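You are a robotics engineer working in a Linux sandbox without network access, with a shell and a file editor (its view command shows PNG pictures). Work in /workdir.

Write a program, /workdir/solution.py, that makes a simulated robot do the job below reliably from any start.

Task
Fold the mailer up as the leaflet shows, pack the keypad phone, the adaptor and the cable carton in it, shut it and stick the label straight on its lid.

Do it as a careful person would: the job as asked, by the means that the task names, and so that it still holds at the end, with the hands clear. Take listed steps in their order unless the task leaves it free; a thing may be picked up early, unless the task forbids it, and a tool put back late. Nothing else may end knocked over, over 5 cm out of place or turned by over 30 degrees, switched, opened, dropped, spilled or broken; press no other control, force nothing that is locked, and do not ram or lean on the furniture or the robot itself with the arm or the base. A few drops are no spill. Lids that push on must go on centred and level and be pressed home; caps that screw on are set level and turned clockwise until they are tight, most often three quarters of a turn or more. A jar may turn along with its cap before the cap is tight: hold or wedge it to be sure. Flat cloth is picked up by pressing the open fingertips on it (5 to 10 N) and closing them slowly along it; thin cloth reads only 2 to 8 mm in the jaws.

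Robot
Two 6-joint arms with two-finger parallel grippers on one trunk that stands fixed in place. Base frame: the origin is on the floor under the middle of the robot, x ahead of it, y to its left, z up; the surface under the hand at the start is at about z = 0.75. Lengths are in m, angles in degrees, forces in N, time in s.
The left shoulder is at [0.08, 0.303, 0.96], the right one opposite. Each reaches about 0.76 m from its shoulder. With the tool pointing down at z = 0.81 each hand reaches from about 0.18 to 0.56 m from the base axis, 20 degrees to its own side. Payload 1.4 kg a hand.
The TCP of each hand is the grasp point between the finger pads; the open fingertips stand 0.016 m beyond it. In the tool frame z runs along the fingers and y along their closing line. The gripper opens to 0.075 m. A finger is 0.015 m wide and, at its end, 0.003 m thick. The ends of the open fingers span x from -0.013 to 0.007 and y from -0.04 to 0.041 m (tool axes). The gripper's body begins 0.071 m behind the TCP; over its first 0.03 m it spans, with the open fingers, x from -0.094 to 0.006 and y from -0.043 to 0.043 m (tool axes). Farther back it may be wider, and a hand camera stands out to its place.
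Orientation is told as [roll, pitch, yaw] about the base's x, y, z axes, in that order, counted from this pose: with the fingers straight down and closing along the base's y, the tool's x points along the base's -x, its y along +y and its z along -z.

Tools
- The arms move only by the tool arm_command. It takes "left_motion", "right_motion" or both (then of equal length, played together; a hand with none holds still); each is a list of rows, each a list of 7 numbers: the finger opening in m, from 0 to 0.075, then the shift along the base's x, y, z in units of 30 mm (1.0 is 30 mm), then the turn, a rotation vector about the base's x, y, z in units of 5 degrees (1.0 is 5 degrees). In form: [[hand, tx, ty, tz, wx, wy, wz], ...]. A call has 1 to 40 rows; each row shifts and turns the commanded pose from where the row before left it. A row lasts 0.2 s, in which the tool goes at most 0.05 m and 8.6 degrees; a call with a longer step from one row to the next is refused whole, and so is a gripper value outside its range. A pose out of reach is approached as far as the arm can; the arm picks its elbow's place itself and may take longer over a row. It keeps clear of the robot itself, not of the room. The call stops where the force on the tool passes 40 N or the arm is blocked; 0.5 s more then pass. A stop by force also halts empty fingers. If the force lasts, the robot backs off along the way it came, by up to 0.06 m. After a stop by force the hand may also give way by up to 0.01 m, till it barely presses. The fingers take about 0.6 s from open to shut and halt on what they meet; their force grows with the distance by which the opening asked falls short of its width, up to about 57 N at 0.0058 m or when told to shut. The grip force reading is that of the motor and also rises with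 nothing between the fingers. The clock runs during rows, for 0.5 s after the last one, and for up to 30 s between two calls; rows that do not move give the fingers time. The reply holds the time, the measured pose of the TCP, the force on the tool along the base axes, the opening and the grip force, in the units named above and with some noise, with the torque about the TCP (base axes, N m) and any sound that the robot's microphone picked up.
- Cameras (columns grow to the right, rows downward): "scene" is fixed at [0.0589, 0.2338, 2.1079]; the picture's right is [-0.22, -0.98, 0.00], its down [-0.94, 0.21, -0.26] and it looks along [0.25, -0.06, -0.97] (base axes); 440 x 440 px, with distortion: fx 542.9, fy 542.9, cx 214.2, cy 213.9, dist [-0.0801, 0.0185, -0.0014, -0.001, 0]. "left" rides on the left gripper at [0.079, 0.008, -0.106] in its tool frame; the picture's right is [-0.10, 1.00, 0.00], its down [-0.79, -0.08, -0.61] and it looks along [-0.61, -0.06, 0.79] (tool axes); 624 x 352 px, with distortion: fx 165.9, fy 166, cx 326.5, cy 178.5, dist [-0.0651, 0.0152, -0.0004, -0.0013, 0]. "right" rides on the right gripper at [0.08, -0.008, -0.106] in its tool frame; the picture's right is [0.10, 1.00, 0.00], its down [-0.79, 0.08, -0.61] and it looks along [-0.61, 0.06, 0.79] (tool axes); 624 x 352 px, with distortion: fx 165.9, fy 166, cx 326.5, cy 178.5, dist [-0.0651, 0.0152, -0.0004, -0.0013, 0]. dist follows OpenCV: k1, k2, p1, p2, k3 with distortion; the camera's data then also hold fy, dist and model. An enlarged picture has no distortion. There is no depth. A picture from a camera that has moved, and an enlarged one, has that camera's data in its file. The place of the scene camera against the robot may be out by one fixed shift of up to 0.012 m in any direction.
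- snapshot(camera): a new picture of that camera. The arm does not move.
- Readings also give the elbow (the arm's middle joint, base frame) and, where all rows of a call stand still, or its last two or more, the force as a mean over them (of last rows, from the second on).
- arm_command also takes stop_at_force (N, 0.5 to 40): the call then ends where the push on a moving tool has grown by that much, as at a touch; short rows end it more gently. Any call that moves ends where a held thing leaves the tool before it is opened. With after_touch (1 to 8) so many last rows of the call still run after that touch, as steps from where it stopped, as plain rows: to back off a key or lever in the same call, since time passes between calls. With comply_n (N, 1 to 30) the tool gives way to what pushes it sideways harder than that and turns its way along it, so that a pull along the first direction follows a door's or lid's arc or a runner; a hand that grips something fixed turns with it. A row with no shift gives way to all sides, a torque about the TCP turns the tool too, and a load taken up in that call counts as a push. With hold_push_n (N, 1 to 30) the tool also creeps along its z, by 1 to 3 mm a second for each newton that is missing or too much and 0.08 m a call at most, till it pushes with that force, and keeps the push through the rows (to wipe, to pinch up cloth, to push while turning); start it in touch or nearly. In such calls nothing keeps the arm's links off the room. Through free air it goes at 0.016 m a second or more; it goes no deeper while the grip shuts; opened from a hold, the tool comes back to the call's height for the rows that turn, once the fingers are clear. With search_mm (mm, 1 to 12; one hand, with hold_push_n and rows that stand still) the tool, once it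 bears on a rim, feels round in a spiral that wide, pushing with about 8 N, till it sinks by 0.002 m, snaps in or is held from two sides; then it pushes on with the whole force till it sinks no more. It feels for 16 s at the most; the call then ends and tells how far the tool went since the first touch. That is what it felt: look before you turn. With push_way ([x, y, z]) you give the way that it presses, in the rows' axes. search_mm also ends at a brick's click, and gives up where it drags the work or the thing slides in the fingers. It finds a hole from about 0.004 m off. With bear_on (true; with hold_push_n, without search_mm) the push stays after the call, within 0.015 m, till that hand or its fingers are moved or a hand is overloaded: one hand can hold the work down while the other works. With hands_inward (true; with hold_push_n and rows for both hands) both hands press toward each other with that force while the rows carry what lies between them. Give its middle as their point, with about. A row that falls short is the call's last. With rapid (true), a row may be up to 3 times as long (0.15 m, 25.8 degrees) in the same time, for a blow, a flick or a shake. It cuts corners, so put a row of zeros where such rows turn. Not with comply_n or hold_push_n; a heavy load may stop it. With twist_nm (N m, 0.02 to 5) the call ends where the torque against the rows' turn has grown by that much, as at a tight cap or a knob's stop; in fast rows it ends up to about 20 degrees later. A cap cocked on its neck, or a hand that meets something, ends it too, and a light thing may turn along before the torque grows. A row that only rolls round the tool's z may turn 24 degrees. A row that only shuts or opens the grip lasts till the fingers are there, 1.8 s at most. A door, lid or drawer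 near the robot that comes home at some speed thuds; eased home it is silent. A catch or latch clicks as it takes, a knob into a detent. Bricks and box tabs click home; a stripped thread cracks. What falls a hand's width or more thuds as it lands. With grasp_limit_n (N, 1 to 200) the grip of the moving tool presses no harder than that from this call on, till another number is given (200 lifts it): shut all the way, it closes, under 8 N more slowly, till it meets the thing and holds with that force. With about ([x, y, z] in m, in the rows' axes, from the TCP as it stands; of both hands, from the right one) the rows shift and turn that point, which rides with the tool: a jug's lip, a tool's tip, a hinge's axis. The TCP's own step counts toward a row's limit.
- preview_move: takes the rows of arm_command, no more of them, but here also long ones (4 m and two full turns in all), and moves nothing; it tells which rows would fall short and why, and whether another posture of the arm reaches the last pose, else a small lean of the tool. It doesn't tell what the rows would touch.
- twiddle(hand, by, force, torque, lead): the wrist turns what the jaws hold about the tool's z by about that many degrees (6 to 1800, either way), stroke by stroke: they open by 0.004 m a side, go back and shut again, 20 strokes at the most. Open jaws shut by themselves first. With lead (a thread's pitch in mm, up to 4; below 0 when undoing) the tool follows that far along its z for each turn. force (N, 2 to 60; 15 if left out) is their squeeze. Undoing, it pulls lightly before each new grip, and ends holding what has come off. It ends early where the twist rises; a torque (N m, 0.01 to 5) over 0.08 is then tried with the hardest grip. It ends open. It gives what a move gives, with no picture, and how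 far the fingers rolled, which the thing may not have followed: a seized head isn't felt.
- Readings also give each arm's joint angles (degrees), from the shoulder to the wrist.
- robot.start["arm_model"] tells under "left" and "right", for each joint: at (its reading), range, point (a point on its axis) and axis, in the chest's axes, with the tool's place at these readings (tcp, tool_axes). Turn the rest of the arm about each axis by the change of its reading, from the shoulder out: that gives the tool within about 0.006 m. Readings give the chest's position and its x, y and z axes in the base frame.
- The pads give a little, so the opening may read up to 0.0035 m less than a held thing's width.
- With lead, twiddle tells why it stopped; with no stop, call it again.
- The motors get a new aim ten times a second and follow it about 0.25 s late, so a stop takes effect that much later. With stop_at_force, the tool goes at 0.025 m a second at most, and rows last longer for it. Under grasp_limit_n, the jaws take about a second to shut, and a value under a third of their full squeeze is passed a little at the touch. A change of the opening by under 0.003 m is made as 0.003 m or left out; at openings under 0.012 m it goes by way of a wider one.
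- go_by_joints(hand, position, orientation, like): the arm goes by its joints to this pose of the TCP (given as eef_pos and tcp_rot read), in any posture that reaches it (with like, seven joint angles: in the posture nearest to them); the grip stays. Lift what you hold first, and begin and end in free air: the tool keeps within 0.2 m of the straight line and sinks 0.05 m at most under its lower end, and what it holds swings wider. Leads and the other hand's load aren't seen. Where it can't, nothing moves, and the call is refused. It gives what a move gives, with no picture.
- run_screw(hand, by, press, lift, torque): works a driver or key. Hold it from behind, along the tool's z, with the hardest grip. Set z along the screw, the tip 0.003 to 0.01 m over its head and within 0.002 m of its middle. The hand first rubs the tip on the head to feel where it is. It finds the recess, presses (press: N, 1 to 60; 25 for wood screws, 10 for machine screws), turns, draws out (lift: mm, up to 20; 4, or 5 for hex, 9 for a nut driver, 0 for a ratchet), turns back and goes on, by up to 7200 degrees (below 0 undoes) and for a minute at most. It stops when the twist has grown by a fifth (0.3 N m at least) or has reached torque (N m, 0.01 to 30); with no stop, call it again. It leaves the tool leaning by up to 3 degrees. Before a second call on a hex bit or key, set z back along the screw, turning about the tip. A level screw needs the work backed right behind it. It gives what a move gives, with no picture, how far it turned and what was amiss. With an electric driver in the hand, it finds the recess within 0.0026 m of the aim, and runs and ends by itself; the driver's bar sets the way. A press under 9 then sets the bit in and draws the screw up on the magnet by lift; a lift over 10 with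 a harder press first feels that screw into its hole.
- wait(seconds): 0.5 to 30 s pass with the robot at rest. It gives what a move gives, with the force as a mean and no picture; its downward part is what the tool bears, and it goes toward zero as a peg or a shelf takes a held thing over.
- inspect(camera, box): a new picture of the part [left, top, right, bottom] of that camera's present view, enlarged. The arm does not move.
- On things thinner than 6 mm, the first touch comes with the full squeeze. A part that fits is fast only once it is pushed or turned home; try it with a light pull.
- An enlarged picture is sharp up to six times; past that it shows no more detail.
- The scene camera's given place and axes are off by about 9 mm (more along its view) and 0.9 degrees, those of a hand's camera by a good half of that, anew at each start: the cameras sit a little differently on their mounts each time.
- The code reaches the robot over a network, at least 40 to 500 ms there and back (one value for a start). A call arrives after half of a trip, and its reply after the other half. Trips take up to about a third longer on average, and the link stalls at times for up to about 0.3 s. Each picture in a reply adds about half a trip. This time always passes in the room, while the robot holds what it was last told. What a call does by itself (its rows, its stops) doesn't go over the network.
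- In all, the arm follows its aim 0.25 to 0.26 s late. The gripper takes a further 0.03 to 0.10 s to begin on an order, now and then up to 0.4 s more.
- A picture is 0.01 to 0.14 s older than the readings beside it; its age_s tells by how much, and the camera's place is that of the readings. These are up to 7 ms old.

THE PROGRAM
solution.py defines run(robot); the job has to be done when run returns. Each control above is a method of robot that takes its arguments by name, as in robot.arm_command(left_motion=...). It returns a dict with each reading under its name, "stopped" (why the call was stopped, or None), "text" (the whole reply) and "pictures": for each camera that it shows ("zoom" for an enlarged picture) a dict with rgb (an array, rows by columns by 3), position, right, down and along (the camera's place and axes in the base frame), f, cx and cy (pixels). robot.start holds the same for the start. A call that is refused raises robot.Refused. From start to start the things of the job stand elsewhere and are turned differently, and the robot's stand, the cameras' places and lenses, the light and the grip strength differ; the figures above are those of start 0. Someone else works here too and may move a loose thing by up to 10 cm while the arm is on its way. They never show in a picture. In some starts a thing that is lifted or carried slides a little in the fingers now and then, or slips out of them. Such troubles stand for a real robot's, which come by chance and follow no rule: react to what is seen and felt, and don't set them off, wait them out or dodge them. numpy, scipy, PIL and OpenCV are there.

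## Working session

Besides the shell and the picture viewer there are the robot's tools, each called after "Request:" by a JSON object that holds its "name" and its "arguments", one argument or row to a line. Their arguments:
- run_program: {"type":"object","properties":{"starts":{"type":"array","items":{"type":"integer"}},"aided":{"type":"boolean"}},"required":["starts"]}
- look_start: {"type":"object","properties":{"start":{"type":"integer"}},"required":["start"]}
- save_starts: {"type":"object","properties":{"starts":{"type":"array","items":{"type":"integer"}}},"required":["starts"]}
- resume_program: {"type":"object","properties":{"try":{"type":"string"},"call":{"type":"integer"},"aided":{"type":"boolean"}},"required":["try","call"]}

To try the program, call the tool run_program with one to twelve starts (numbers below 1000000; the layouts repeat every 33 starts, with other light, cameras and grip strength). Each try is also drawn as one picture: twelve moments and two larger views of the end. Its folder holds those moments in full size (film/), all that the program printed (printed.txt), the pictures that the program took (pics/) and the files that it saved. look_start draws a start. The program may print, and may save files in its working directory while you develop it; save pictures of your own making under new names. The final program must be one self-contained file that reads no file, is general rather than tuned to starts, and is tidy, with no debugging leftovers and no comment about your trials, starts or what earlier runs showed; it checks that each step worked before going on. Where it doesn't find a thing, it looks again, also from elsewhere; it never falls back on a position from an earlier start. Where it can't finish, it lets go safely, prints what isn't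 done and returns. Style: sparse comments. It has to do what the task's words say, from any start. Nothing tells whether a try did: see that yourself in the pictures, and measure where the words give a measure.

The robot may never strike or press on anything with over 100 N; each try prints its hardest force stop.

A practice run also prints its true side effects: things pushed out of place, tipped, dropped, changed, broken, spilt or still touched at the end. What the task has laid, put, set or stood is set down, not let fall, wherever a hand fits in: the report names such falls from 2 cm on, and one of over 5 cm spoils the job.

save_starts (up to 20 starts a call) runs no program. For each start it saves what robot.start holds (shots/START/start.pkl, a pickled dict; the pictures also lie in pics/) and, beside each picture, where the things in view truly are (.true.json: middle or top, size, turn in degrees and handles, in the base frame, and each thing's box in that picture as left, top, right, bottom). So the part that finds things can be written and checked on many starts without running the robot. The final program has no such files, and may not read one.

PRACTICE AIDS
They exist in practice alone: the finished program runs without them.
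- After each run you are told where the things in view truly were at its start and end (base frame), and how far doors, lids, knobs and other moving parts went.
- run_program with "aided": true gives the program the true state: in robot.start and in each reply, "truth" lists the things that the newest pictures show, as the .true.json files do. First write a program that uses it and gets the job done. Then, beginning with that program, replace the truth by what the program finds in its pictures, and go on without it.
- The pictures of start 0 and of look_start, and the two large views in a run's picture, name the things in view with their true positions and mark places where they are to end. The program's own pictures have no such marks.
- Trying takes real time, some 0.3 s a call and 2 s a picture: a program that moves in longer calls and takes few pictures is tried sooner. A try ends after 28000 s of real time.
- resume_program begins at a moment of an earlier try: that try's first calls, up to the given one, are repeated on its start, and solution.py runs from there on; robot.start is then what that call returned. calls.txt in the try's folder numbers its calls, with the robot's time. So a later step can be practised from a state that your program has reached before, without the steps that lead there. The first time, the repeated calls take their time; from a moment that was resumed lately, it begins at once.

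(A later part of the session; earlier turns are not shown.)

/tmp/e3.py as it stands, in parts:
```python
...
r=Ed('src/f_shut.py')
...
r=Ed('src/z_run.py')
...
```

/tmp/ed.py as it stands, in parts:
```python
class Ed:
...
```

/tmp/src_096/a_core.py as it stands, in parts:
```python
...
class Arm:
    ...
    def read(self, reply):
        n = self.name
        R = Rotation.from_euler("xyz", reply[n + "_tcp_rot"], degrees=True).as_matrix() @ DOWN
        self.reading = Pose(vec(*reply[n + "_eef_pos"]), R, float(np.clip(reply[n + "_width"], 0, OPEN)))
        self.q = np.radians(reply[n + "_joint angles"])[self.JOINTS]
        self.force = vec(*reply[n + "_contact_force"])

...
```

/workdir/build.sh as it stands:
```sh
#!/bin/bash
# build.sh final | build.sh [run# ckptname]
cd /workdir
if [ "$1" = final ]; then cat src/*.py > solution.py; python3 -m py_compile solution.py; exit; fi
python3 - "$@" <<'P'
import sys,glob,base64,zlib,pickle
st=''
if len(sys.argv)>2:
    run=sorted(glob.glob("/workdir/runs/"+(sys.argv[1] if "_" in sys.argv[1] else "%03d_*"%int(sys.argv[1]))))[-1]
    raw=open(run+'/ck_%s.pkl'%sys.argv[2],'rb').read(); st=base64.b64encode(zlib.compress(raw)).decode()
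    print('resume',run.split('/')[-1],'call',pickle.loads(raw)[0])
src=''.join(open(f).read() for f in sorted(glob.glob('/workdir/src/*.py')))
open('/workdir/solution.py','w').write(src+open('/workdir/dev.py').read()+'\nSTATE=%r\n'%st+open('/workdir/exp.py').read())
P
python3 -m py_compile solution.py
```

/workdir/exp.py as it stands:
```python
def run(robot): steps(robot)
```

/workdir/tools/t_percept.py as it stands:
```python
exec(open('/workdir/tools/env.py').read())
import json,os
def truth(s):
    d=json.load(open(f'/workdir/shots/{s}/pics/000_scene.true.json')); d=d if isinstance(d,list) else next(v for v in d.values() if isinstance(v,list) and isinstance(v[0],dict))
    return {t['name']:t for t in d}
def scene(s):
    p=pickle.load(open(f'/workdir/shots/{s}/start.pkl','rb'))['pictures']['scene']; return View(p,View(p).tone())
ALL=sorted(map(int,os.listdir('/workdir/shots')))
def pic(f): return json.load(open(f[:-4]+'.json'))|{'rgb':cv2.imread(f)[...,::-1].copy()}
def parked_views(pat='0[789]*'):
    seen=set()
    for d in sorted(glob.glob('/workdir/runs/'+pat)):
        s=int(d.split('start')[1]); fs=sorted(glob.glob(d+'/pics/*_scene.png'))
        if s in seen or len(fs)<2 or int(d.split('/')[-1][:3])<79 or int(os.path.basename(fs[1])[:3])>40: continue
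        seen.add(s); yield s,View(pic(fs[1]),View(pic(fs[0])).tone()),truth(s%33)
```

```bash
cd /workdir && cat tools/t_pack.py; ls runs | tail -30
```

```text
exec(open('/workdir/tools/t_percept.py').read())
cv2.setNumThreads(1)
class R:
    def __init__(s,n): s.start=pickle.load(open(f'/workdir/shots/{n}/start.pkl','rb'))
def move(self,step=0,turn=0,rest=0,options=None,resumes=2,**paths):
    for h,p in paths.items():
        a=self.arm[h]
        for x in (p if isinstance(p,(list,tuple)) else [p]):
            for s in (.5,1): a.q,_=a.inverse(a.aim.towards(x,s),a.q)
            a.aim=x; a.reading=a.corrected(x,a.q,-1)
    return True
Rig.move=move; Rig.previews=lambda *a:True; Rig.follow=lambda s,h,p,*a,**k:s.move(**{h:p})
Eyes.__init__=lambda *a:None; Eyes.look=lambda *a:None; Thing.in_place=lambda *a:True
Packer.holds=lambda *a:True; Packer.locate=lambda *a:None; Job.track=lambda *a,**k:True
_tr=Packer.travel
def travel(self,*t,cloud=hand_cloud(OPEN)):
    if not self.mailer.folds['back']: return self.rig.move(left=list(t))
    ways=[]; mv=Rig.move; a=self.arm['left']; q=a.q; p0=a.aim
    Rig.move=lambda s,*x,**k:(ways.append(k['left']),mv(s,*x,**k))[1]
    _tr(self,*t,cloud=cloud); Rig.move=mv; g=1
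    for x,y in zip([p0]+ways[0],ways[0]):
        for s in (.33,.67,1):
            p=x.towards(y,s); q,_=a.inverse(p,q); g=min(g,self.mailer.distance(cloud@p.R.T+p.p),self.mailer.distance(a.links(q))-.038)
    if g<.014: LOG.append('g%.0f'%(g*1000))
    return True
Packer.travel=travel
_pk=Packer.pick
def pk(self,t,turn,tilt):
    if self.mailer.folds['back']: LOG.append('%s%.0f'%(t.name[0],self.grasp_cost(t,turned(t.frame,turn),tilt)))
    return _pk(self,t,turn,tilt)
Packer.pick=pk
LOG=[]
for nm in ('draw','shift'):
    def w(self,t,*a,f=getattr(Packer,nm),nm=nm):
        p=t.frame.place; r=f(self,t,*a); LOG.append('%s:%s(%.2f %.2f>%.2f %.2f)'%(nm,t.name[:3],*p[:2],*t.frame.place[:2])) if nm=='draw' or r else 0; return r
    setattr(Packer,nm,w)
seen=set(); only=list(map(int,sys.argv[2:]))
for k,(s,v,T) in enumerate(parked_views()):
    if s%33 in seen: continue
    seen.add(s%33)
    if (only and s%33 not in only) or (not only and len(seen)%2!=int(sys.argv[1])): continue
    j=Worker(R(s%33)); F=lambda n:Frame(*T[n]['centre'][:2],wrap(T[n]['yaw']+90))
    if not all(n in T for n in ('mailer','label',*(t.name for t in j.things))): print(s,'unseen'); continue
    j.mailer=Mailer(F('mailer')); j.label=F('label'); j.park(*HANDS)
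    for t in j.things:
        sc,t.frame=t.search(v,F(t.name).o,.06,t.colour,[])
    j.room=Room(v,j.mailer,j.things,j.label); LOG.clear(); t0=time.time()
    try:
        j.make_room(); LOG.append('|')
        j.mailer=Mailer(Frame(*j.plan['flat']))
        j.arrange([]); LOG.append('|')
        j.mailer=Mailer(Frame(*j.plan['pack']),{'front':89,'back':89}|{f'{h} {n}':a for h in HANDS for n,a in (('outer',90),('top',81),('inner',99),('front ear',90),('back ear',90))})
        for t in list(j.things): j.pack(t)
    except Trouble as e: LOG.append('TROUBLE %s'%e)
    print(s%33,j.plan['pack'],*LOG,'%.0fs'%(time.time()-t0),flush=True)
094_start3
094_start4
094_start5
094_start6
094_start7
094_start8
095_start115
095_start117
095_start122
095_start123
095_start124
095_start126
095_start128
095_start129
095_start130
095_start17
095_start2
095_start4
096_start123
096_start132
096_start138
096_start141
096_start143
096_start145
096_start146
096_start151
096_start152
096_start153
096_start160
096_start4
```

```bash
cd /workdir && python - <<'E'
exec(open('/workdir/tools/ed.py').read()); r=Ed('src/g_pack.py')
r("cost + later / 2 + (c","cost + later + (c")
E
./build.sh; (timeout 400 python tools/t_pack.py 0 2 10 > /tmp/p0.txt 2>&1 &) ; timeout 400 python tools/t_pack.py 0 19 21 > /tmp/p1.txt 2>&1; sleep 15; cat /tmp/p0.txt /tmp/p1.txt
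```

```text
2 [0.405 0.06  5.   ] shift:key(0.40 0.12>0.60 0.19) shift:ada(0.52 0.22>0.51 0.24) draw:cab(0.75 0.08>0.57 0.08) shift:cab(0.57 0.08>0.32 0.49) | | k5 g-1 a1 c0 73s
10 [0.405 0.06  5.   ] shift:key(0.32 0.17>0.59 0.20) shift:ada(0.51 0.19>0.50 0.25) shift:cab(0.41 0.20>0.29 0.27) | | k5 g4 a0 c0 43s
19 [0.405 0.08  5.   ] shift:key(0.29 0.14>0.27 0.26) draw:ada(0.59 0.19>0.56 0.16) shift:ada(0.56 0.16>0.49 0.27) shift:cab(0.40 0.27>0.64 0.22) | shift:key(0.27 0.26>0.27 0.26) | k0 a0 c8 g4 g-1 85s
21 [0.4  0.06 5.  ] shift:key(0.44 0.20>0.27 0.26) shift:ada(0.57 0.12>0.52 0.28) shift:cab(0.56 0.20>0.64 0.20) | shift:key(0.27 0.26>0.27 0.26) | k0 a1 c8 g7 g1 83s
```

```bash
cd /workdir && rm -rf /tmp/src_097 && cp -r src /tmp/src_097 && ./build.sh
```

```text
(no output)
```

Request:
{"name": "run_program", "arguments": {
  "starts": [123,132,143,153,124,134,109,118,100,104,125,113],
  "aided": true
}}

```text
start 123: the program ran to its end; ended at 972 s after 582 calls; force stops 0; side effects: none; picture: runs/097_start123/film.png
truly, at the start (base frame, m): mailer middle [0.38, 0.088, 0.751], turned -101.0 degrees; keypad phone middle [0.56, 0.334, 0.758], turned 96.0 degrees; mailer inside top [0.384, 0.087, 0.753], turned -101.0 degrees; adaptor middle [0.666, 0.331, 0.761], turned 162.0 degrees; cable carton middle [0.405, 0.424, 0.759], turned 166.0 degrees; label middle [0.447, -0.204, 0.825], turned -86.0 degrees; mailer right front ear middle [0.276, -0.011, 0.751], turned to -0.0 degrees (shut 90.0, open 0.0); mailer right outer wall middle [0.357, -0.037, 0.751], turned to -0.0 degrees (shut 90.0, open 0.0); mailer right wall top middle [0.351, -0.072, 0.751], turned to 0.0 degrees (shut 90.0, open 0.0); mailer right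 inner wall middle [0.344, -0.105, 0.751], turned to 0.0 degrees (shut 90.0, open 0.0); mailer front wall middle [0.297, 0.104, 0.751], turned to -0.0 degrees (shut 90.0, open 0.0); mailer left front ear middle [0.319, 0.218, 0.751], turned to -0.0 degrees (shut 90.0, open 0.0); mailer right back ear middle [0.442, -0.042, 0.751], turned to 0.0 degrees (shut 90.0, open 0.0); mailer left outer wall middle [0.404, 0.213, 0.751], turned to -0.0 degrees (shut 90.0, open 0.0); mailer left wall top middle [0.41, 0.248, 0.751], turned to 0.0 degrees (shut 90.0, open 0.0); mailer left inner wall middle [0.416, 0.281, 0.751], turned to 0.0 degrees (shut 90.0, open 0.0)
truly, at the end (base frame, m): cable carton middle [0.365, 0.089, 0.779], turned 95.0 degrees; label middle [0.362, 0.059, 0.814], turned -82.0 degrees; green lead middle [0.403, 0.551, 0.752]; blue lead middle [0.403, 0.663, 0.752]; green plug middle [0.512, 0.527, 0.756], turned -90.0 degrees; green plug middle [0.512, 0.575, 0.756], turned -90.0 degrees; blue plug middle [0.511, 0.639, 0.755], turned -90.0 degrees; blue plug middle [0.51, 0.687, 0.754], turned -90.0 degrees; yellow plug middle [0.514, 0.749, 0.755], turned -90.0 degrees; mailer left wall top middle [0.35, 0.152, 0.815], turned to 82.5 degrees (shut 90.0, open 0.0); label feeder middle [0.498, -0.201, 0.787], turned -86.0 degrees; mailer left outer wall middle [0.349, 0.155, 0.783], turned to 89.6 degrees (shut 90.0, open 0.0)
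truly, parts that move: mailer right front ear turns from 90 (shut) to 0 (open) degrees: -0 at the start, -0.1 to 172 on the way, 89.5 at the end; mailer right outer wall turns from 90 (shut) to 0 (open) degrees: -0 at the start, -0.1 to 90.4 on the way, 89.6 at the end; mailer right wall top turns from 90 (shut) to 0 (open) degrees: 0 at the start, -0.9 to 98.6 on the way, 81.7 at the end; mailer right inner wall turns from 90 (shut) to 0 (open) degrees: 0 at the start, 0 to 109.8 on the way, 97.6 at the end; mailer front wall turns from 90 (shut) to 0 (open) degrees: -0 at the start, -0 to 103.8 on the way, 89.3 at the end; mailer left front ear turns from 90 (shut) to 0 (open) degrees: -0 at the start, -0 to 172 on the way, 89.5 at the end; mailer right back ear turns from 90 (shut) to 0 (open) degrees: 0 at the start, -14.7 to 162.2 on the way, 89.5 at the end; mailer left outer wall turns from 90 (shut) to 0 (open) degrees: -0 at the start, -0 to 90.4 on the way, 89.6 at the end
all steps

start 132: the program ran to its end; ended at 990 s after 615 calls; force stops 0; side effects: mp label is still touched; picture: runs/097_start132/film.png
truly, at the start (base frame, m): mailer middle [0.418, 0.101, 0.751], turned -94.0 degrees; keypad phone middle [0.325, 0.451, 0.758], turned -173.0 degrees; mailer inside top [0.422, 0.101, 0.753], turned -94.0 degrees; adaptor middle [0.433, 0.417, 0.761], turned -119.0 degrees; cable carton middle [0.59, 0.314, 0.759], turned 108.0 degrees; label middle [0.53, -0.126, 0.825], turned -81.0 degrees; mailer left inner wall middle [0.431, 0.298, 0.751], turned to 0.0 degrees (shut 90.0, open 0.0); mailer left front ear middle [0.342, 0.223, 0.751], turned to -0.0 degrees (shut 90.0, open 0.0); mailer left wall top middle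 [0.429, 0.263, 0.751], turned to 0.0 degrees (shut 90.0, open 0.0); mailer left outer wall middle [0.426, 0.229, 0.751], turned to -0.0 degrees (shut 90.0, open 0.0); green lead middle [0.353, 0.551, 0.752]; green plug middle [0.462, 0.527, 0.756], turned -90.0 degrees; mailer right inner wall middle [0.405, -0.095, 0.751], turned to 0.0 degrees (shut 90.0, open 0.0); mailer left back ear middle [0.509, 0.212, 0.751], turned to 0.0 degrees (shut 90.0, open 0.0); green plug middle [0.462, 0.575, 0.756], turned -90.0 degrees; mailer front wall middle [0.333, 0.107, 0.751], turned to 0.0 degrees (shut 90.0, open 0.0)
truly, at the end (base frame, m): mailer middle [0.367, 0.122, 0.751], turned -83.0 degrees; cable carton middle [0.365, 0.15, 0.779], turned 101.0 degrees; label middle [0.228, -0.522, 0.921], turned -26.0 degrees; green lead middle [0.353, 0.551, 0.752]; blue lead middle [0.353, 0.663, 0.752]; green plug middle [0.462, 0.575, 0.756], turned -90.0 degrees; green plug middle [0.462, 0.527, 0.756], turned -90.0 degrees; blue plug middle [0.461, 0.639, 0.755], turned -90.0 degrees; blue plug middle [0.46, 0.687, 0.754], turned -90.0 degrees; yellow plug middle [0.464, 0.749, 0.755], turned -90.0 degrees; mailer left wall top middle [0.355, 0.214, 0.815], turned to 82.4 degrees (shut 90.0, open 0.0); mailer left outer wall middle [0.355, 0.217, 0.783], turned to 89.6 degrees (shut 90.0, open 0.0); mailer left inner wall middle [0.356, 0.21, 0.784], turned to 96.9 degrees (shut 90.0, open 0.0); mailer left lid wing middle [0.358, 0.206, 0.789], turned to 89.1 degrees (shut 90.0, open 0.0)
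truly, parts that move: mailer left inner wall turns from 90 (shut) to 0 (open) degrees: 0 at the start, 0 to 106 on the way, 96.9 at the end; mailer left front ear turns from 90 (shut) to 0 (open) degrees: -0 at the start, -0 to 172 on the way, 89.5 at the end; mailer left wall top turns from 90 (shut) to 0 (open) degrees: 0 at the start, -0.1 to 98.2 on the way, 82.4 at the end; mailer left outer wall turns from 90 (shut) to 0 (open) degrees: -0 at the start, -0 to 90.4 on the way, 89.6 at the end; mailer right inner wall turns from 90 (shut) to 0 (open) degrees: 0 at the start, 0 to 110.6 on the way, 95.2 at the end; mailer left back ear turns from 90 (shut) to 0 (open) degrees: 0 at the start, -13.5 to 166.8 on the way, 89.5 at the end; mailer front wall turns from 90 (shut) to 0 (open) degrees: 0 at the start, 0 to 103.1 on the way, 89.3 at the end; mailer back wall turns from 90 (shut) to 0 (open) degrees: -0 at the start, -0 to 143.7 on the way, 91.1 at the end
exception in stick_label

start 143: the program ran to its end; ended at 1029 s after 659 calls; force stops 0; side effects: none; picture: runs/097_start143/film.png
truly, at the start (base frame, m): mailer middle [0.465, 0.104, 0.751], turned -177.0 degrees; keypad phone middle [0.408, 0.281, 0.758], turned -75.0 degrees; mailer inside top [0.465, 0.1, 0.753], turned -177.0 degrees; adaptor middle [0.623, 0.292, 0.761], turned 116.0 degrees; cable carton middle [0.514, 0.367, 0.759], turned 28.0 degrees; label middle [0.39, -0.315, 0.825], turned -90.0 degrees; mailer right back ear middle [0.353, 0.015, 0.751], turned to 0.0 degrees (shut 90.0, open 0.0); mailer right lid wing middle [0.365, -0.07, 0.751], turned to 0.0 degrees (shut 90.0, open 0.0); mailer right inner wall middle [0.269, 0.095, 0.751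], turned to 0.0 degrees (shut 90.0, open 0.0); mailer right wall top middle [0.303, 0.097, 0.751], turned to 0.0 degrees (shut 90.0, open 0.0); mailer right outer wall middle [0.338, 0.098, 0.751], turned to -0.0 degrees (shut 90.0, open 0.0); mailer right front ear middle [0.345, 0.183, 0.751], turned to -0.0 degrees (shut 90.0, open 0.0); mailer lid middle [0.473, -0.065, 0.751], turned to -0.0 degrees (shut 90.0, open 0.0); mailer back wall middle [0.469, 0.018, 0.751], turned to -0.0 degrees (shut 90.0, open 0.0); green lead middle [0.353, 0.451, 0.752]; mailer front wall middle [0.461, 0.189, 0.751], turned to 0.0 degrees (shut 90.0, open 0.0)
truly, at the end (base frame, m): mailer middle [0.4, 0.062, 0.751], turned -76.0 degrees; cable carton middle [0.395, 0.09, 0.779], turned 104.0 degrees; label middle [0.394, 0.059, 0.814], turned -72.0 degrees; blue lead middle [0.353, 0.563, 0.752]; green lead middle [0.353, 0.451, 0.752]; blue plug middle [0.461, 0.539, 0.755], turned -90.0 degrees; blue plug middle [0.46, 0.587, 0.754], turned -90.0 degrees; label feeder middle [0.441, -0.315, 0.787], turned -90.0 degrees; green plug middle [0.462, 0.475, 0.756], turned -90.0 degrees; yellow plug middle [0.464, 0.649, 0.755], turned -90.0 degrees; green plug middle [0.462, 0.427, 0.756], turned -90.0 degrees
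truly, parts that move: mailer right back ear turns from 90 (shut) to 0 (open) degrees: 0 at the start, -12.8 to 167.3 on the way, 89.5 at the end; mailer right lid wing turns from 90 (shut) to 0 (open) degrees: 0 at the start, 0 to 172 on the way, 90.5 at the end; mailer right inner wall turns from 90 (shut) to 0 (open) degrees: 0 at the start, 0 to 111.5 on the way, 97.2 at the end; mailer right wall top turns from 90 (shut) to 0 (open) degrees: 0 at the start, -0.9 to 97.5 on the way, 82.1 at the end; mailer right outer wall turns from 90 (shut) to 0 (open) degrees: -0 at the start, -0 to 90.4 on the way, 89.6 at the end; mailer right front ear turns from 90 (shut) to 0 (open) degrees: -0 at the start, -0 to 172 on the way, 89.5 at the end; mailer lid turns from 90 (shut) to 0 (open) degrees: -0 at the start, -8.1 to 91.5 on the way, 91.4 at the end; mailer back wall turns from 90 (shut) to 0 (open) degrees: -0 at the start, -0 to 143.3 on the way, 91 at the end
all steps

start 153: the program ran to its end; ended at 1329 s after 782 calls; force stops 1, the hardest at 40 N; side effects: none; picture: runs/097_start153/film.png
truly, at the start (base frame, m): mailer middle [0.406, -0.085, 0.751], turned -85.0 degrees; keypad phone middle [0.426, 0.214, 0.758], turned -145.0 degrees; mailer inside top [0.41, -0.084, 0.753], turned -85.0 degrees; adaptor middle [0.548, 0.128, 0.761], turned 93.0 degrees; cable carton middle [0.543, 0.213, 0.759], turned 162.0 degrees; label middle [0.473, -0.35, 0.825], turned -91.0 degrees; mailer front wall middle [0.321, -0.092, 0.751], turned to 0.0 degrees (shut 90.0, open 0.0); mailer right front ear middle [0.332, -0.208, 0.751], turned to -0.0 degrees (shut 90.0, open 0.0); mailer left inner wall middle [0.389, 0.111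, 0.751], turned to 0.0 degrees (shut 90.0, open 0.0); mailer left wall top middle [0.392, 0.077, 0.751], turned to 0.0 degrees (shut 90.0, open 0.0); mailer left front ear middle [0.312, 0.024, 0.751], turned to -0.0 degrees (shut 90.0, open 0.0); mailer left outer wall middle [0.395, 0.042, 0.751], turned to -0.0 degrees (shut 90.0, open 0.0); mailer right outer wall middle [0.417, -0.212, 0.751], turned to -0.0 degrees (shut 90.0, open 0.0); mailer right wall top middle [0.42, -0.246, 0.751], turned to 0.0 degrees (shut 90.0, open 0.0); mailer right inner wall middle [0.423, -0.281, 0.751], turned to 0.0 degrees (shut 90.0, open 0.0); mailer left back ear middle [0.48, 0.038, 0.751], turned to 0.0 degrees (shut 90.0, open 0.0)
truly, at the end (base frame, m): mailer middle [0.399, 0.067, 0.751], turned -83.0 degrees; adaptor middle [0.41, 0.034, 0.781], turned 89.0 degrees; cable carton middle [0.401, 0.093, 0.779], turned 96.0 degrees; label middle [0.396, 0.062, 0.814], turned -84.0 degrees; blue lead middle [0.353, 0.463, 0.752]; yellow plug middle [0.464, 0.549, 0.755], turned -90.0 degrees; green lead middle [0.353, 0.351, 0.752]; blue plug middle [0.46, 0.487, 0.754], turned -90.0 degrees; blue plug middle [0.461, 0.439, 0.755], turned -90.0 degrees; label feeder middle [0.524, -0.351, 0.787], turned -91.0 degrees; green plug middle [0.462, 0.375, 0.756], turned -90.0 degrees; green plug middle [0.462, 0.327, 0.756], turned -90.0 degrees
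truly, parts that move: mailer front wall turns from 90 (shut) to 0 (open) degrees: 0 at the start, 0 to 101 on the way, 89.3 at the end; mailer right front ear turns from 90 (shut) to 0 (open) degrees: -0 at the start, -0 to 172 on the way, 89.5 at the end; mailer left inner wall turns from 90 (shut) to 0 (open) degrees: 0 at the start, 0 to 102.2 on the way, 97 at the end; mailer left wall top turns from 90 (shut) to 0 (open) degrees: 0 at the start, -0.1 to 95.1 on the way, 82.3 at the end; mailer left front ear turns from 90 (shut) to 0 (open) degrees: -0 at the start, -0 to 172 on the way, 89.5 at the end; mailer left outer wall turns from 90 (shut) to 0 (open) degrees: -0 at the start, -0 to 90.5 on the way, 89.6 at the end; mailer right outer wall turns from 90 (shut) to 0 (open) degrees: -0 at the start, -0.2 to 90.4 on the way, 89.6 at the end; mailer right wall top turns from 90 (shut) to 0 (open) degrees: 0 at the start, -0.8 to 97.4 on the way, 82.2 at the end
all steps

start 124: the program ran to its end; ended at 1012 s after 622 calls; force stops 0; side effects: none; picture: runs/097_start124/film.png
truly, at the start (base frame, m): mailer middle [0.36, -0.057, 0.751], turned -86.0 degrees; keypad phone middle [0.534, 0.164, 0.758], turned 2.0 degrees; mailer inside top [0.364, -0.057, 0.753], turned -86.0 degrees; adaptor middle [0.302, 0.255, 0.761], turned 130.0 degrees; cable carton middle [0.413, 0.299, 0.759], turned 108.0 degrees; label middle [0.451, -0.356, 0.825], turned -90.0 degrees; mailer left inner wall middle [0.345, 0.139, 0.751], turned to 0.0 degrees (shut 90.0, open 0.0); mailer left wall top middle [0.348, 0.105, 0.751], turned to 0.0 degrees (shut 90.0, open 0.0); mailer front wall middle [0.275, -0.064, 0.751], turned to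 0.0 degrees (shut 90.0, open 0.0); mailer left outer wall middle [0.35, 0.07, 0.751], turned to -0.0 degrees (shut 90.0, open 0.0); mailer right front ear middle [0.285, -0.179, 0.751], turned to -0.0 degrees (shut 90.0, open 0.0); mailer left front ear middle [0.267, 0.052, 0.751], turned to -0.0 degrees (shut 90.0, open 0.0); mailer right outer wall middle [0.37, -0.184, 0.751], turned to -0.0 degrees (shut 90.0, open 0.0); mailer right wall top middle [0.373, -0.219, 0.751], turned to 0.0 degrees (shut 90.0, open 0.0); mailer left back ear middle [0.435, 0.065, 0.751], turned to 0.0 degrees (shut 90.0, open 0.0); mailer back wall middle [0.446, -0.051, 0.751], turned to -0.0 degrees (shut 90.0, open 0.0)
truly, at the end (base frame, m): mailer middle [0.389, 0.067, 0.751], turned -84.0 degrees; mailer inside top [0.393, 0.068, 0.753], turned -84.0 degrees; adaptor middle [0.399, 0.036, 0.781], turned 94.0 degrees; cable carton middle [0.393, 0.095, 0.779], turned 96.0 degrees; label middle [0.385, 0.065, 0.814], turned -83.0 degrees; blue lead middle [0.353, 0.513, 0.752]; green lead middle [0.353, 0.401, 0.752]; blue plug middle [0.46, 0.537, 0.754], turned -90.0 degrees; yellow plug middle [0.464, 0.599, 0.755], turned -90.0 degrees; blue plug middle [0.461, 0.489, 0.755], turned -90.0 degrees; green plug middle [0.462, 0.425, 0.756], turned -90.0 degrees; label feeder middle [0.502, -0.356, 0.787], turned -89.0 degrees; green plug middle [0.462, 0.377, 0.756], turned -90.0 degrees
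truly, parts that move: mailer left inner wall turns from 90 (shut) to 0 (open) degrees: 0 at the start, 0 to 106.2 on the way, 97.2 at the end; mailer left wall top turns from 90 (shut) to 0 (open) degrees: 0 at the start, -0.1 to 95.7 on the way, 82.1 at the end; mailer front wall turns from 90 (shut) to 0 (open) degrees: 0 at the start, 0 to 99.4 on the way, 89.3 at the end; mailer left outer wall turns from 90 (shut) to 0 (open) degrees: -0 at the start, -0.1 to 90.5 on the way, 89.6 at the end; mailer right front ear turns from 90 (shut) to 0 (open) degrees: -0 at the start, -0 to 167.1 on the way, 89.5 at the end; mailer left front ear turns from 90 (shut) to 0 (open) degrees: -0 at the start, -0 to 172 on the way, 89.5 at the end; mailer right outer wall turns from 90 (shut) to 0 (open) degrees: -0 at the start, -0 to 90.4 on the way, 89.6 at the end; mailer right wall top turns from 90 (shut) to 0 (open) degrees: 0 at the start, -0.9 to 98.4 on the way, 83.4 at the end
all steps

start 134: the program ran to its end; ended at 1349 s after 779 calls; force stops 1, the hardest at 40 N; side effects: none; picture: runs/097_start134/film.png
truly, at the start (base frame, m): mailer middle [0.483, -0.068, 0.751], turned 148.0 degrees; keypad phone middle [0.381, 0.135, 0.758], turned 111.0 degrees; mailer inside top [0.481, -0.072, 0.753], turned 148.0 degrees; adaptor middle [0.494, 0.232, 0.761], turned 131.0 degrees; cable carton middle [0.721, 0.096, 0.759], turned -59.0 degrees; label middle [0.469, -0.414, 0.825], turned -79.0 degrees; mailer lid middle [0.392, -0.212, 0.751], turned to -0.0 degrees (shut 90.0, open 0.0); mailer right lid wing middle [0.301, -0.154, 0.751], turned to 0.0 degrees (shut 90.0, open 0.0); mailer tuck flap middle [0.35, -0.279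, 0.751], turned to -0.0 degrees (shut 90.0, open 0.0); mailer back wall middle [0.437, -0.141, 0.751], turned to -0.0 degrees (shut 90.0, open 0.0); mailer right back ear middle [0.34, -0.077, 0.751], turned to 0.0 degrees (shut 90.0, open 0.0); mailer right inner wall middle [0.316, 0.037, 0.751], turned to 0.0 degrees (shut 90.0, open 0.0); mailer left lid wing middle [0.483, -0.269, 0.751], turned to 0.0 degrees (shut 90.0, open 0.0); mailer right wall top middle [0.345, 0.018, 0.751], turned to 0.0 degrees (shut 90.0, open 0.0); mailer right front ear middle [0.429, 0.065, 0.751], turned to -0.0 degrees (shut 90.0, open 0.0); mailer right outer wall middle [0.375, 0.0, 0.751], turned to -0.0 degrees (shut 90.0, open 0.0)
truly, at the end (base frame, m): mailer middle [0.402, 0.058, 0.751], turned -82.0 degrees; cable carton middle [0.403, 0.09, 0.779], turned -87.0 degrees; label middle [0.399, 0.056, 0.814], turned -82.0 degrees; blue lead middle [0.403, 0.463, 0.752]; green lead middle [0.403, 0.351, 0.752]; yellow plug middle [0.514, 0.549, 0.755], turned -90.0 degrees; label feeder middle [0.519, -0.405, 0.787], turned -79.0 degrees; blue plug middle [0.51, 0.487, 0.754], turned -90.0 degrees; blue plug middle [0.511, 0.439, 0.755], turned -90.0 degrees; green plug middle [0.512, 0.375, 0.756], turned -90.0 degrees; green plug middle [0.512, 0.327, 0.756], turned -90.0 degrees
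truly, parts that move: mailer lid turns from 90 (shut) to 0 (open) degrees: -0 at the start, -10.2 to 91.5 on the way, 91.4 at the end; mailer right lid wing turns from 90 (shut) to 0 (open) degrees: 0 at the start, -0.1 to 172 on the way, 92.4 at the end; mailer tuck flap turns from 90 (shut) to 0 (open) degrees: -0 at the start, -0.6 to 128.1 on the way, 88.2 at the end; mailer back wall turns from 90 (shut) to 0 (open) degrees: -0 at the start, -0 to 139.9 on the way, 91.1 at the end; mailer right back ear turns from 90 (shut) to 0 (open) degrees: 0 at the start, -5.9 to 164.3 on the way, 89.5 at the end; mailer right inner wall turns from 90 (shut) to 0 (open) degrees: 0 at the start, 0 to 110.1 on the way, 98 at the end; mailer left lid wing turns from 90 (shut) to 0 (open) degrees: 0 at the start, 0 to 172 on the way, 89.1 at the end; mailer right wall top turns from 90 (shut) to 0 (open) degrees: 0 at the start, -0.8 to 97.6 on the way, 81.3 at the end
all steps

start 109: the program ran to its end; ended at 1046 s after 649 calls; force stops 0; side effects: none; picture: runs/097_start109/film.png
truly, at the start (base frame, m): mailer middle [0.433, -0.086, 0.751], turned -119.0 degrees; keypad phone middle [0.331, 0.172, 0.758], turned -11.0 degrees; mailer inside top [0.437, -0.088, 0.753], turned -119.0 degrees; adaptor middle [0.514, 0.205, 0.761], turned 3.0 degrees; cable carton middle [0.417, 0.198, 0.759], turned -5.0 degrees; label middle [0.393, -0.408, 0.825], turned -98.0 degrees; mailer right front ear middle [0.303, -0.147, 0.751], turned to -0.0 degrees (shut 90.0, open 0.0); mailer right outer wall middle [0.371, -0.198, 0.751], turned to -0.0 degrees (shut 90.0, open 0.0); mailer front wall middle [0.359, -0.045, 0.751], turned to 0.0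 degrees (shut 90.0, open 0.0); mailer right wall top middle [0.354, -0.228, 0.751], turned to 0.0 degrees (shut 90.0, open 0.0); mailer right inner wall middle [0.337, -0.258, 0.751], turned to 0.0 degrees (shut 90.0, open 0.0); mailer right back ear middle [0.45, -0.229, 0.751], turned to 0.0 degrees (shut 90.0, open 0.0); mailer back wall middle [0.508, -0.128, 0.751], turned to -0.0 degrees (shut 90.0, open 0.0); blue lead middle [0.403, 0.463, 0.752]; mailer left front ear middle [0.416, 0.056, 0.751], turned to -0.0 degrees (shut 90.0, open 0.0); green lead middle [0.403, 0.351, 0.752]
truly, at the end (base frame, m): cable carton middle [0.396, 0.094, 0.779], turned -86.0 degrees; label middle [0.395, 0.06, 0.814], turned -85.0 degrees; label feeder middle [0.444, -0.415, 0.787], turned -98.0 degrees; blue lead middle [0.403, 0.463, 0.752]; green lead middle [0.403, 0.351, 0.752]; yellow plug middle [0.514, 0.549, 0.755], turned -90.0 degrees; blue plug middle [0.51, 0.487, 0.754], turned -90.0 degrees; blue plug middle [0.511, 0.439, 0.755], turned -90.0 degrees; green plug middle [0.512, 0.375, 0.756], turned -90.0 degrees; green plug middle [0.512, 0.327, 0.756], turned -90.0 degrees; mailer left wall top middle [0.382, 0.157, 0.815], turned to 80.9 degrees (shut 90.0, open 0.0)
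truly, parts that move: mailer right front ear turns from 90 (shut) to 0 (open) degrees: -0 at the start, -0 to 172 on the way, 89.5 at the end; mailer right outer wall turns from 90 (shut) to 0 (open) degrees: -0 at the start, -0.4 to 90.4 on the way, 89.6 at the end; mailer front wall turns from 90 (shut) to 0 (open) degrees: 0 at the start, 0 to 98.8 on the way, 89.3 at the end; mailer right wall top turns from 90 (shut) to 0 (open) degrees: 0 at the start, -1 to 97.6 on the way, 82.5 at the end; mailer right inner wall turns from 90 (shut) to 0 (open) degrees: 0 at the start, 0 to 109.8 on the way, 96.8 at the end; mailer right back ear turns from 90 (shut) to 0 (open) degrees: 0 at the start, -5.9 to 162.9 on the way, 89.5 at the end; mailer back wall turns from 90 (shut) to 0 (open) degrees: -0 at the start, -0 to 139.9 on the way, 91.1 at the end; mailer left front ear turns from 90 (shut) to 0 (open) degrees: -0 at the start, -0 to 172 on the way, 89.5 at the end
all steps

start 118: the program ran to its end; ended at 1528 s after 757 calls; force stops 0; side effects: none; picture: runs/097_start118/film.png
truly, at the start (base frame, m): mailer middle [0.472, -0.176, 0.751], turned -10.0 degrees; keypad phone middle [0.287, 0.127, 0.758], turned -12.0 degrees; mailer inside top [0.473, -0.172, 0.753], turned -10.0 degrees; adaptor middle [0.593, 0.194, 0.761], turned 18.0 degrees; cable carton middle [0.402, 0.261, 0.759], turned 30.0 degrees; label middle [0.479, -0.389, 0.825], turned -95.0 degrees; mailer left front ear middle [0.343, -0.238, 0.751], turned to -0.0 degrees (shut 90.0, open 0.0); mailer left outer wall middle [0.346, -0.153, 0.751], turned to -0.0 degrees (shut 90.0, open 0.0); mailer left wall top middle [0.312, -0.147, 0.751], turned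 to 0.0 degrees (shut 90.0, open 0.0); mailer left inner wall middle [0.278, -0.141, 0.751], turned to 0.0 degrees (shut 90.0, open 0.0); mailer left lid wing middle [0.396, 0.01, 0.751], turned to 0.0 degrees (shut 90.0, open 0.0); mailer front wall middle [0.457, -0.26, 0.751], turned to 0.0 degrees (shut 90.0, open 0.0); mailer left back ear middle [0.373, -0.073, 0.751], turned to 0.0 degrees (shut 90.0, open 0.0); mailer back wall middle [0.487, -0.092, 0.751], turned to -0.0 degrees (shut 90.0, open 0.0); mailer tuck flap middle [0.517, 0.07, 0.751], turned to -0.0 degrees (shut 90.0, open 0.0); mailer lid middle [0.502, -0.009, 0.751], turned to -0.0 degrees (shut 90.0, open 0.0)
truly, at the end (base frame, m): mailer middle [0.4, 0.076, 0.751], turned -82.0 degrees; cable carton middle [0.403, 0.106, 0.779], turned 97.0 degrees; label middle [0.399, 0.074, 0.814], turned -83.0 degrees; blue lead middle [0.353, 0.463, 0.752]; yellow plug middle [0.464, 0.549, 0.755], turned -90.0 degrees; green lead middle [0.353, 0.351, 0.752]; blue plug middle [0.46, 0.487, 0.754], turned -90.0 degrees; blue plug middle [0.461, 0.439, 0.755], turned -90.0 degrees; label feeder middle [0.53, -0.393, 0.787], turned -95.0 degrees; green plug middle [0.462, 0.375, 0.756], turned -90.0 degrees; green plug middle [0.462, 0.327, 0.756], turned -90.0 degrees; mailer left wall top middle [0.388, 0.167, 0.815], turned to 83.0 degrees (shut 90.0, open 0.0)
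truly, parts that move: mailer left front ear turns from 90 (shut) to 0 (open) degrees: -0 at the start, -0 to 172 on the way, 89.5 at the end; mailer left outer wall turns from 90 (shut) to 0 (open) degrees: -0 at the start, -0 to 90.4 on the way, 89.6 at the end; mailer left wall top turns from 90 (shut) to 0 (open) degrees: 0 at the start, -0.1 to 97 on the way, 83 at the end; mailer left inner wall turns from 90 (shut) to 0 (open) degrees: 0 at the start, -0.1 to 109.1 on the way, 96.3 at the end; mailer left lid wing turns from 90 (shut) to 0 (open) degrees: 0 at the start, -0.1 to 172 on the way, 91.6 at the end; mailer front wall turns from 90 (shut) to 0 (open) degrees: 0 at the start, 0 to 99.6 on the way, 89.3 at the end; mailer left back ear turns from 90 (shut) to 0 (open) degrees: 0 at the start, -4.1 to 169.7 on the way, 89.5 at the end; mailer back wall turns from 90 (shut) to 0 (open) degrees: -0 at the start, -0 to 140.2 on the way, 91.1 at the end
all steps

start 100: the program ran to its end; ended at 995 s after 616 calls; force stops 0; side effects: none; picture: runs/097_start100/film.png
truly, at the start (base frame, m): mailer middle [0.401, -0.03, 0.751], turned -91.0 degrees; keypad phone middle [0.352, 0.323, 0.758], turned 20.0 degrees; mailer inside top [0.405, -0.03, 0.753], turned -91.0 degrees; adaptor middle [0.521, 0.245, 0.761], turned 39.0 degrees; cable carton middle [0.472, 0.347, 0.759], turned -30.0 degrees; label middle [0.472, -0.26, 0.825], turned -97.0 degrees; mailer right front ear middle [0.314, -0.144, 0.751], turned to -0.0 degrees (shut 90.0, open 0.0); mailer front wall middle [0.316, -0.028, 0.751], turned to 0.0 degrees (shut 90.0, open 0.0); mailer right outer wall middle [0.398, -0.157, 0.751], turned to -0.0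 degrees (shut 90.0, open 0.0); mailer right wall top middle [0.397, -0.192, 0.751], turned to 0.0 degrees (shut 90.0, open 0.0); mailer right inner wall middle [0.396, -0.227, 0.751], turned to 0.0 degrees (shut 90.0, open 0.0); mailer right back ear middle [0.482, -0.148, 0.751], turned to 0.0 degrees (shut 90.0, open 0.0); mailer back wall middle [0.487, -0.032, 0.751], turned to -0.0 degrees (shut 90.0, open 0.0); mailer left front ear middle [0.32, 0.088, 0.751], turned to -0.0 degrees (shut 90.0, open 0.0); mailer left outer wall middle [0.404, 0.097, 0.751], turned to -0.0 degrees (shut 90.0, open 0.0); green lead middle [0.353, 0.451, 0.752]
truly, at the end (base frame, m): mailer middle [0.391, 0.07, 0.751], turned -80.0 degrees; cable carton middle [0.394, 0.1, 0.779], turned -81.0 degrees; label middle [0.391, 0.068, 0.814], turned -81.0 degrees; blue lead middle [0.353, 0.563, 0.752]; green lead middle [0.353, 0.451, 0.752]; blue plug middle [0.461, 0.539, 0.755], turned -90.0 degrees; blue plug middle [0.46, 0.587, 0.754], turned -90.0 degrees; green plug middle [0.462, 0.475, 0.756], turned -90.0 degrees; yellow plug middle [0.464, 0.649, 0.755], turned -90.0 degrees; green plug middle [0.462, 0.427, 0.756], turned -90.0 degrees; label feeder middle [0.523, -0.266, 0.787], turned -97.0 degrees; mailer left wall top middle [0.376, 0.161, 0.815], turned to 81.5 degrees (shut 90.0, open 0.0)
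truly, parts that move: mailer right front ear turns from 90 (shut) to 0 (open) degrees: -0 at the start, -0 to 170.2 on the way, 89.5 at the end; mailer front wall turns from 90 (shut) to 0 (open) degrees: 0 at the start, 0 to 96.6 on the way, 89.4 at the end; mailer right outer wall turns from 90 (shut) to 0 (open) degrees: -0 at the start, -0 to 90.4 on the way, 89.6 at the end; mailer right wall top turns from 90 (shut) to 0 (open) degrees: 0 at the start, -0.9 to 98.4 on the way, 83.4 at the end; mailer right inner wall turns from 90 (shut) to 0 (open) degrees: 0 at the start, 0 to 109.5 on the way, 95.9 at the end; mailer right back ear turns from 90 (shut) to 0 (open) degrees: 0 at the start, -6.9 to 165.2 on the way, 89.5 at the end; mailer back wall turns from 90 (shut) to 0 (open) degrees: -0 at the start, -0 to 143.7 on the way, 91 at the end; mailer left front ear turns from 90 (shut) to 0 (open) degrees: -0 at the start, -0 to 172 on the way, 89.5 at the end
all steps

start 104: the program ran to its end; ended at 1183 s after 643 calls; force stops 0; side effects: none; picture: runs/097_start104/film.png
truly, at the start (base frame, m): mailer middle [0.326, 0.066, 0.751], turned -107.0 degrees; keypad phone middle [0.229, 0.319, 0.758], turned -3.0 degrees; mailer inside top [0.33, 0.065, 0.753], turned -107.0 degrees; adaptor middle [0.342, 0.374, 0.761], turned 0.0 degrees; cable carton middle [0.524, 0.248, 0.759], turned -1.0 degrees; label middle [0.403, -0.262, 0.825], turned -94.0 degrees; mailer right outer wall middle [0.288, -0.055, 0.751], turned to -0.0 degrees (shut 90.0, open 0.0); mailer right wall top middle [0.278, -0.089, 0.751], turned to 0.0 degrees (shut 90.0, open 0.0); mailer right front ear middle [0.211, -0.02, 0.751], turned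 to -0.0 degrees (shut 90.0, open 0.0); mailer left front ear middle [0.28, 0.202, 0.751], turned to -0.0 degrees (shut 90.0, open 0.0); mailer right inner wall middle [0.268, -0.121, 0.751], turned to 0.0 degrees (shut 90.0, open 0.0); mailer left inner wall middle [0.384, 0.254, 0.751], turned to 0.0 degrees (shut 90.0, open 0.0); mailer left wall top middle [0.374, 0.221, 0.751], turned to 0.0 degrees (shut 90.0, open 0.0); mailer right back ear middle [0.372, -0.07, 0.751], turned to 0.0 degrees (shut 90.0, open 0.0); mailer left outer wall middle [0.364, 0.188, 0.751], turned to -0.0 degrees (shut 90.0, open 0.0); mailer front wall middle [0.245, 0.092, 0.751], turned to 0.0 degrees (shut 90.0, open 0.0)
truly, at the end (base frame, m): mailer middle [0.394, 0.095, 0.751], turned -83.0 degrees; mailer inside top [0.398, 0.096, 0.753], turned -83.0 degrees; adaptor middle [0.408, 0.06, 0.781], turned -82.0 degrees; cable carton middle [0.394, 0.123, 0.779], turned -85.0 degrees; label middle [0.393, 0.089, 0.814], turned -83.0 degrees; blue lead middle [0.303, 0.563, 0.752]; green lead middle [0.303, 0.451, 0.752]; blue plug middle [0.411, 0.539, 0.755], turned -90.0 degrees; blue plug middle [0.41, 0.587, 0.754], turned -90.0 degrees; green plug middle [0.412, 0.475, 0.756], turned -90.0 degrees; yellow plug middle [0.414, 0.649, 0.755], turned -90.0 degrees; green plug middle [0.412, 0.427, 0.756], turned -90.0 degrees; label feeder middle [0.454, -0.266, 0.787], turned -94.0 degrees; mailer left wall top middle [0.383, 0.187, 0.815], turned to 81.8 degrees (shut 90.0, open 0.0); mailer left front ear middle [0.353, 0.183, 0.782], turned to 89.5 degrees (shut 90.0, open 0.0); mailer left outer wall middle [0.382, 0.191, 0.783], turned to 89.6 degrees (shut 90.0,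 open 0.0)
truly, parts that move: mailer right outer wall turns from 90 (shut) to 0 (open) degrees: -0 at the start, -0.1 to 90.4 on the way, 89.6 at the end; mailer right wall top turns from 90 (shut) to 0 (open) degrees: 0 at the start, -0.9 to 97.8 on the way, 82.7 at the end; mailer right front ear turns from 90 (shut) to 0 (open) degrees: -0 at the start, -0 to 169.6 on the way, 89.5 at the end; mailer left front ear turns from 90 (shut) to 0 (open) degrees: -0 at the start, -0 to 172 on the way, 89.5 at the end; mailer right inner wall turns from 90 (shut) to 0 (open) degrees: 0 at the start, 0 to 108.8 on the way, 96.6 at the end; mailer left inner wall turns from 90 (shut) to 0 (open) degrees: 0 at the start, 0 to 109.4 on the way, 97.5 at the end; mailer left wall top turns from 90 (shut) to 0 (open) degrees: 0 at the start, -0.1 to 93.1 on the way, 81.8 at the end; mailer right back ear turns from 90 (shut) to 0 (open) degrees: 0 at the start, -7.7 to 165.8 on the way, 89.5 at the end
all steps

start 125: the program ran to its end; ended at 497 s after 266 calls; force stops 1, the hardest at 40 N; side effects: none; picture: runs/097_start125/film.png
truly, at the start (base frame, m): mailer middle [0.287, -0.006, 0.751], turned -87.0 degrees; keypad phone middle [0.449, 0.282, 0.758], turned -29.0 degrees; mailer inside top [0.291, -0.006, 0.753], turned -87.0 degrees; adaptor middle [0.546, 0.2, 0.761], turned 151.0 degrees; cable carton middle [0.654, 0.294, 0.759], turned 137.0 degrees; label middle [0.428, -0.308, 0.825], turned -72.0 degrees; mailer left inner wall middle [0.277, 0.19, 0.751], turned to 0.0 degrees (shut 90.0, open 0.0); mailer front wall middle [0.202, -0.01, 0.751], turned to -0.0 degrees (shut 90.0, open 0.0); mailer right outer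 wall middle [0.293, -0.133, 0.751], turned to -0.0 degrees (shut 90.0, open 0.0); mailer left wall top middle [0.279, 0.156, 0.751], turned to 0.0 degrees (shut 90.0, open 0.0); mailer right front ear middle [0.209, -0.127, 0.751], turned to -0.0 degrees (shut 90.0, open 0.0); mailer left outer wall middle [0.28, 0.121, 0.751], turned to -0.0 degrees (shut 90.0, open 0.0); mailer left back ear middle [0.365, 0.114, 0.751], turned to 0.0 degrees (shut 90.0, open 0.0); mailer back wall middle [0.372, -0.002, 0.751], turned to -0.0 degrees (shut 90.0, open 0.0); mailer right wall top middle [0.295, -0.168, 0.751], turned to 0.0 degrees (shut 90.0, open 0.0); mailer right back ear middle [0.377, -0.118, 0.751], turned to 0.0 degrees (shut 90.0, open 0.0)
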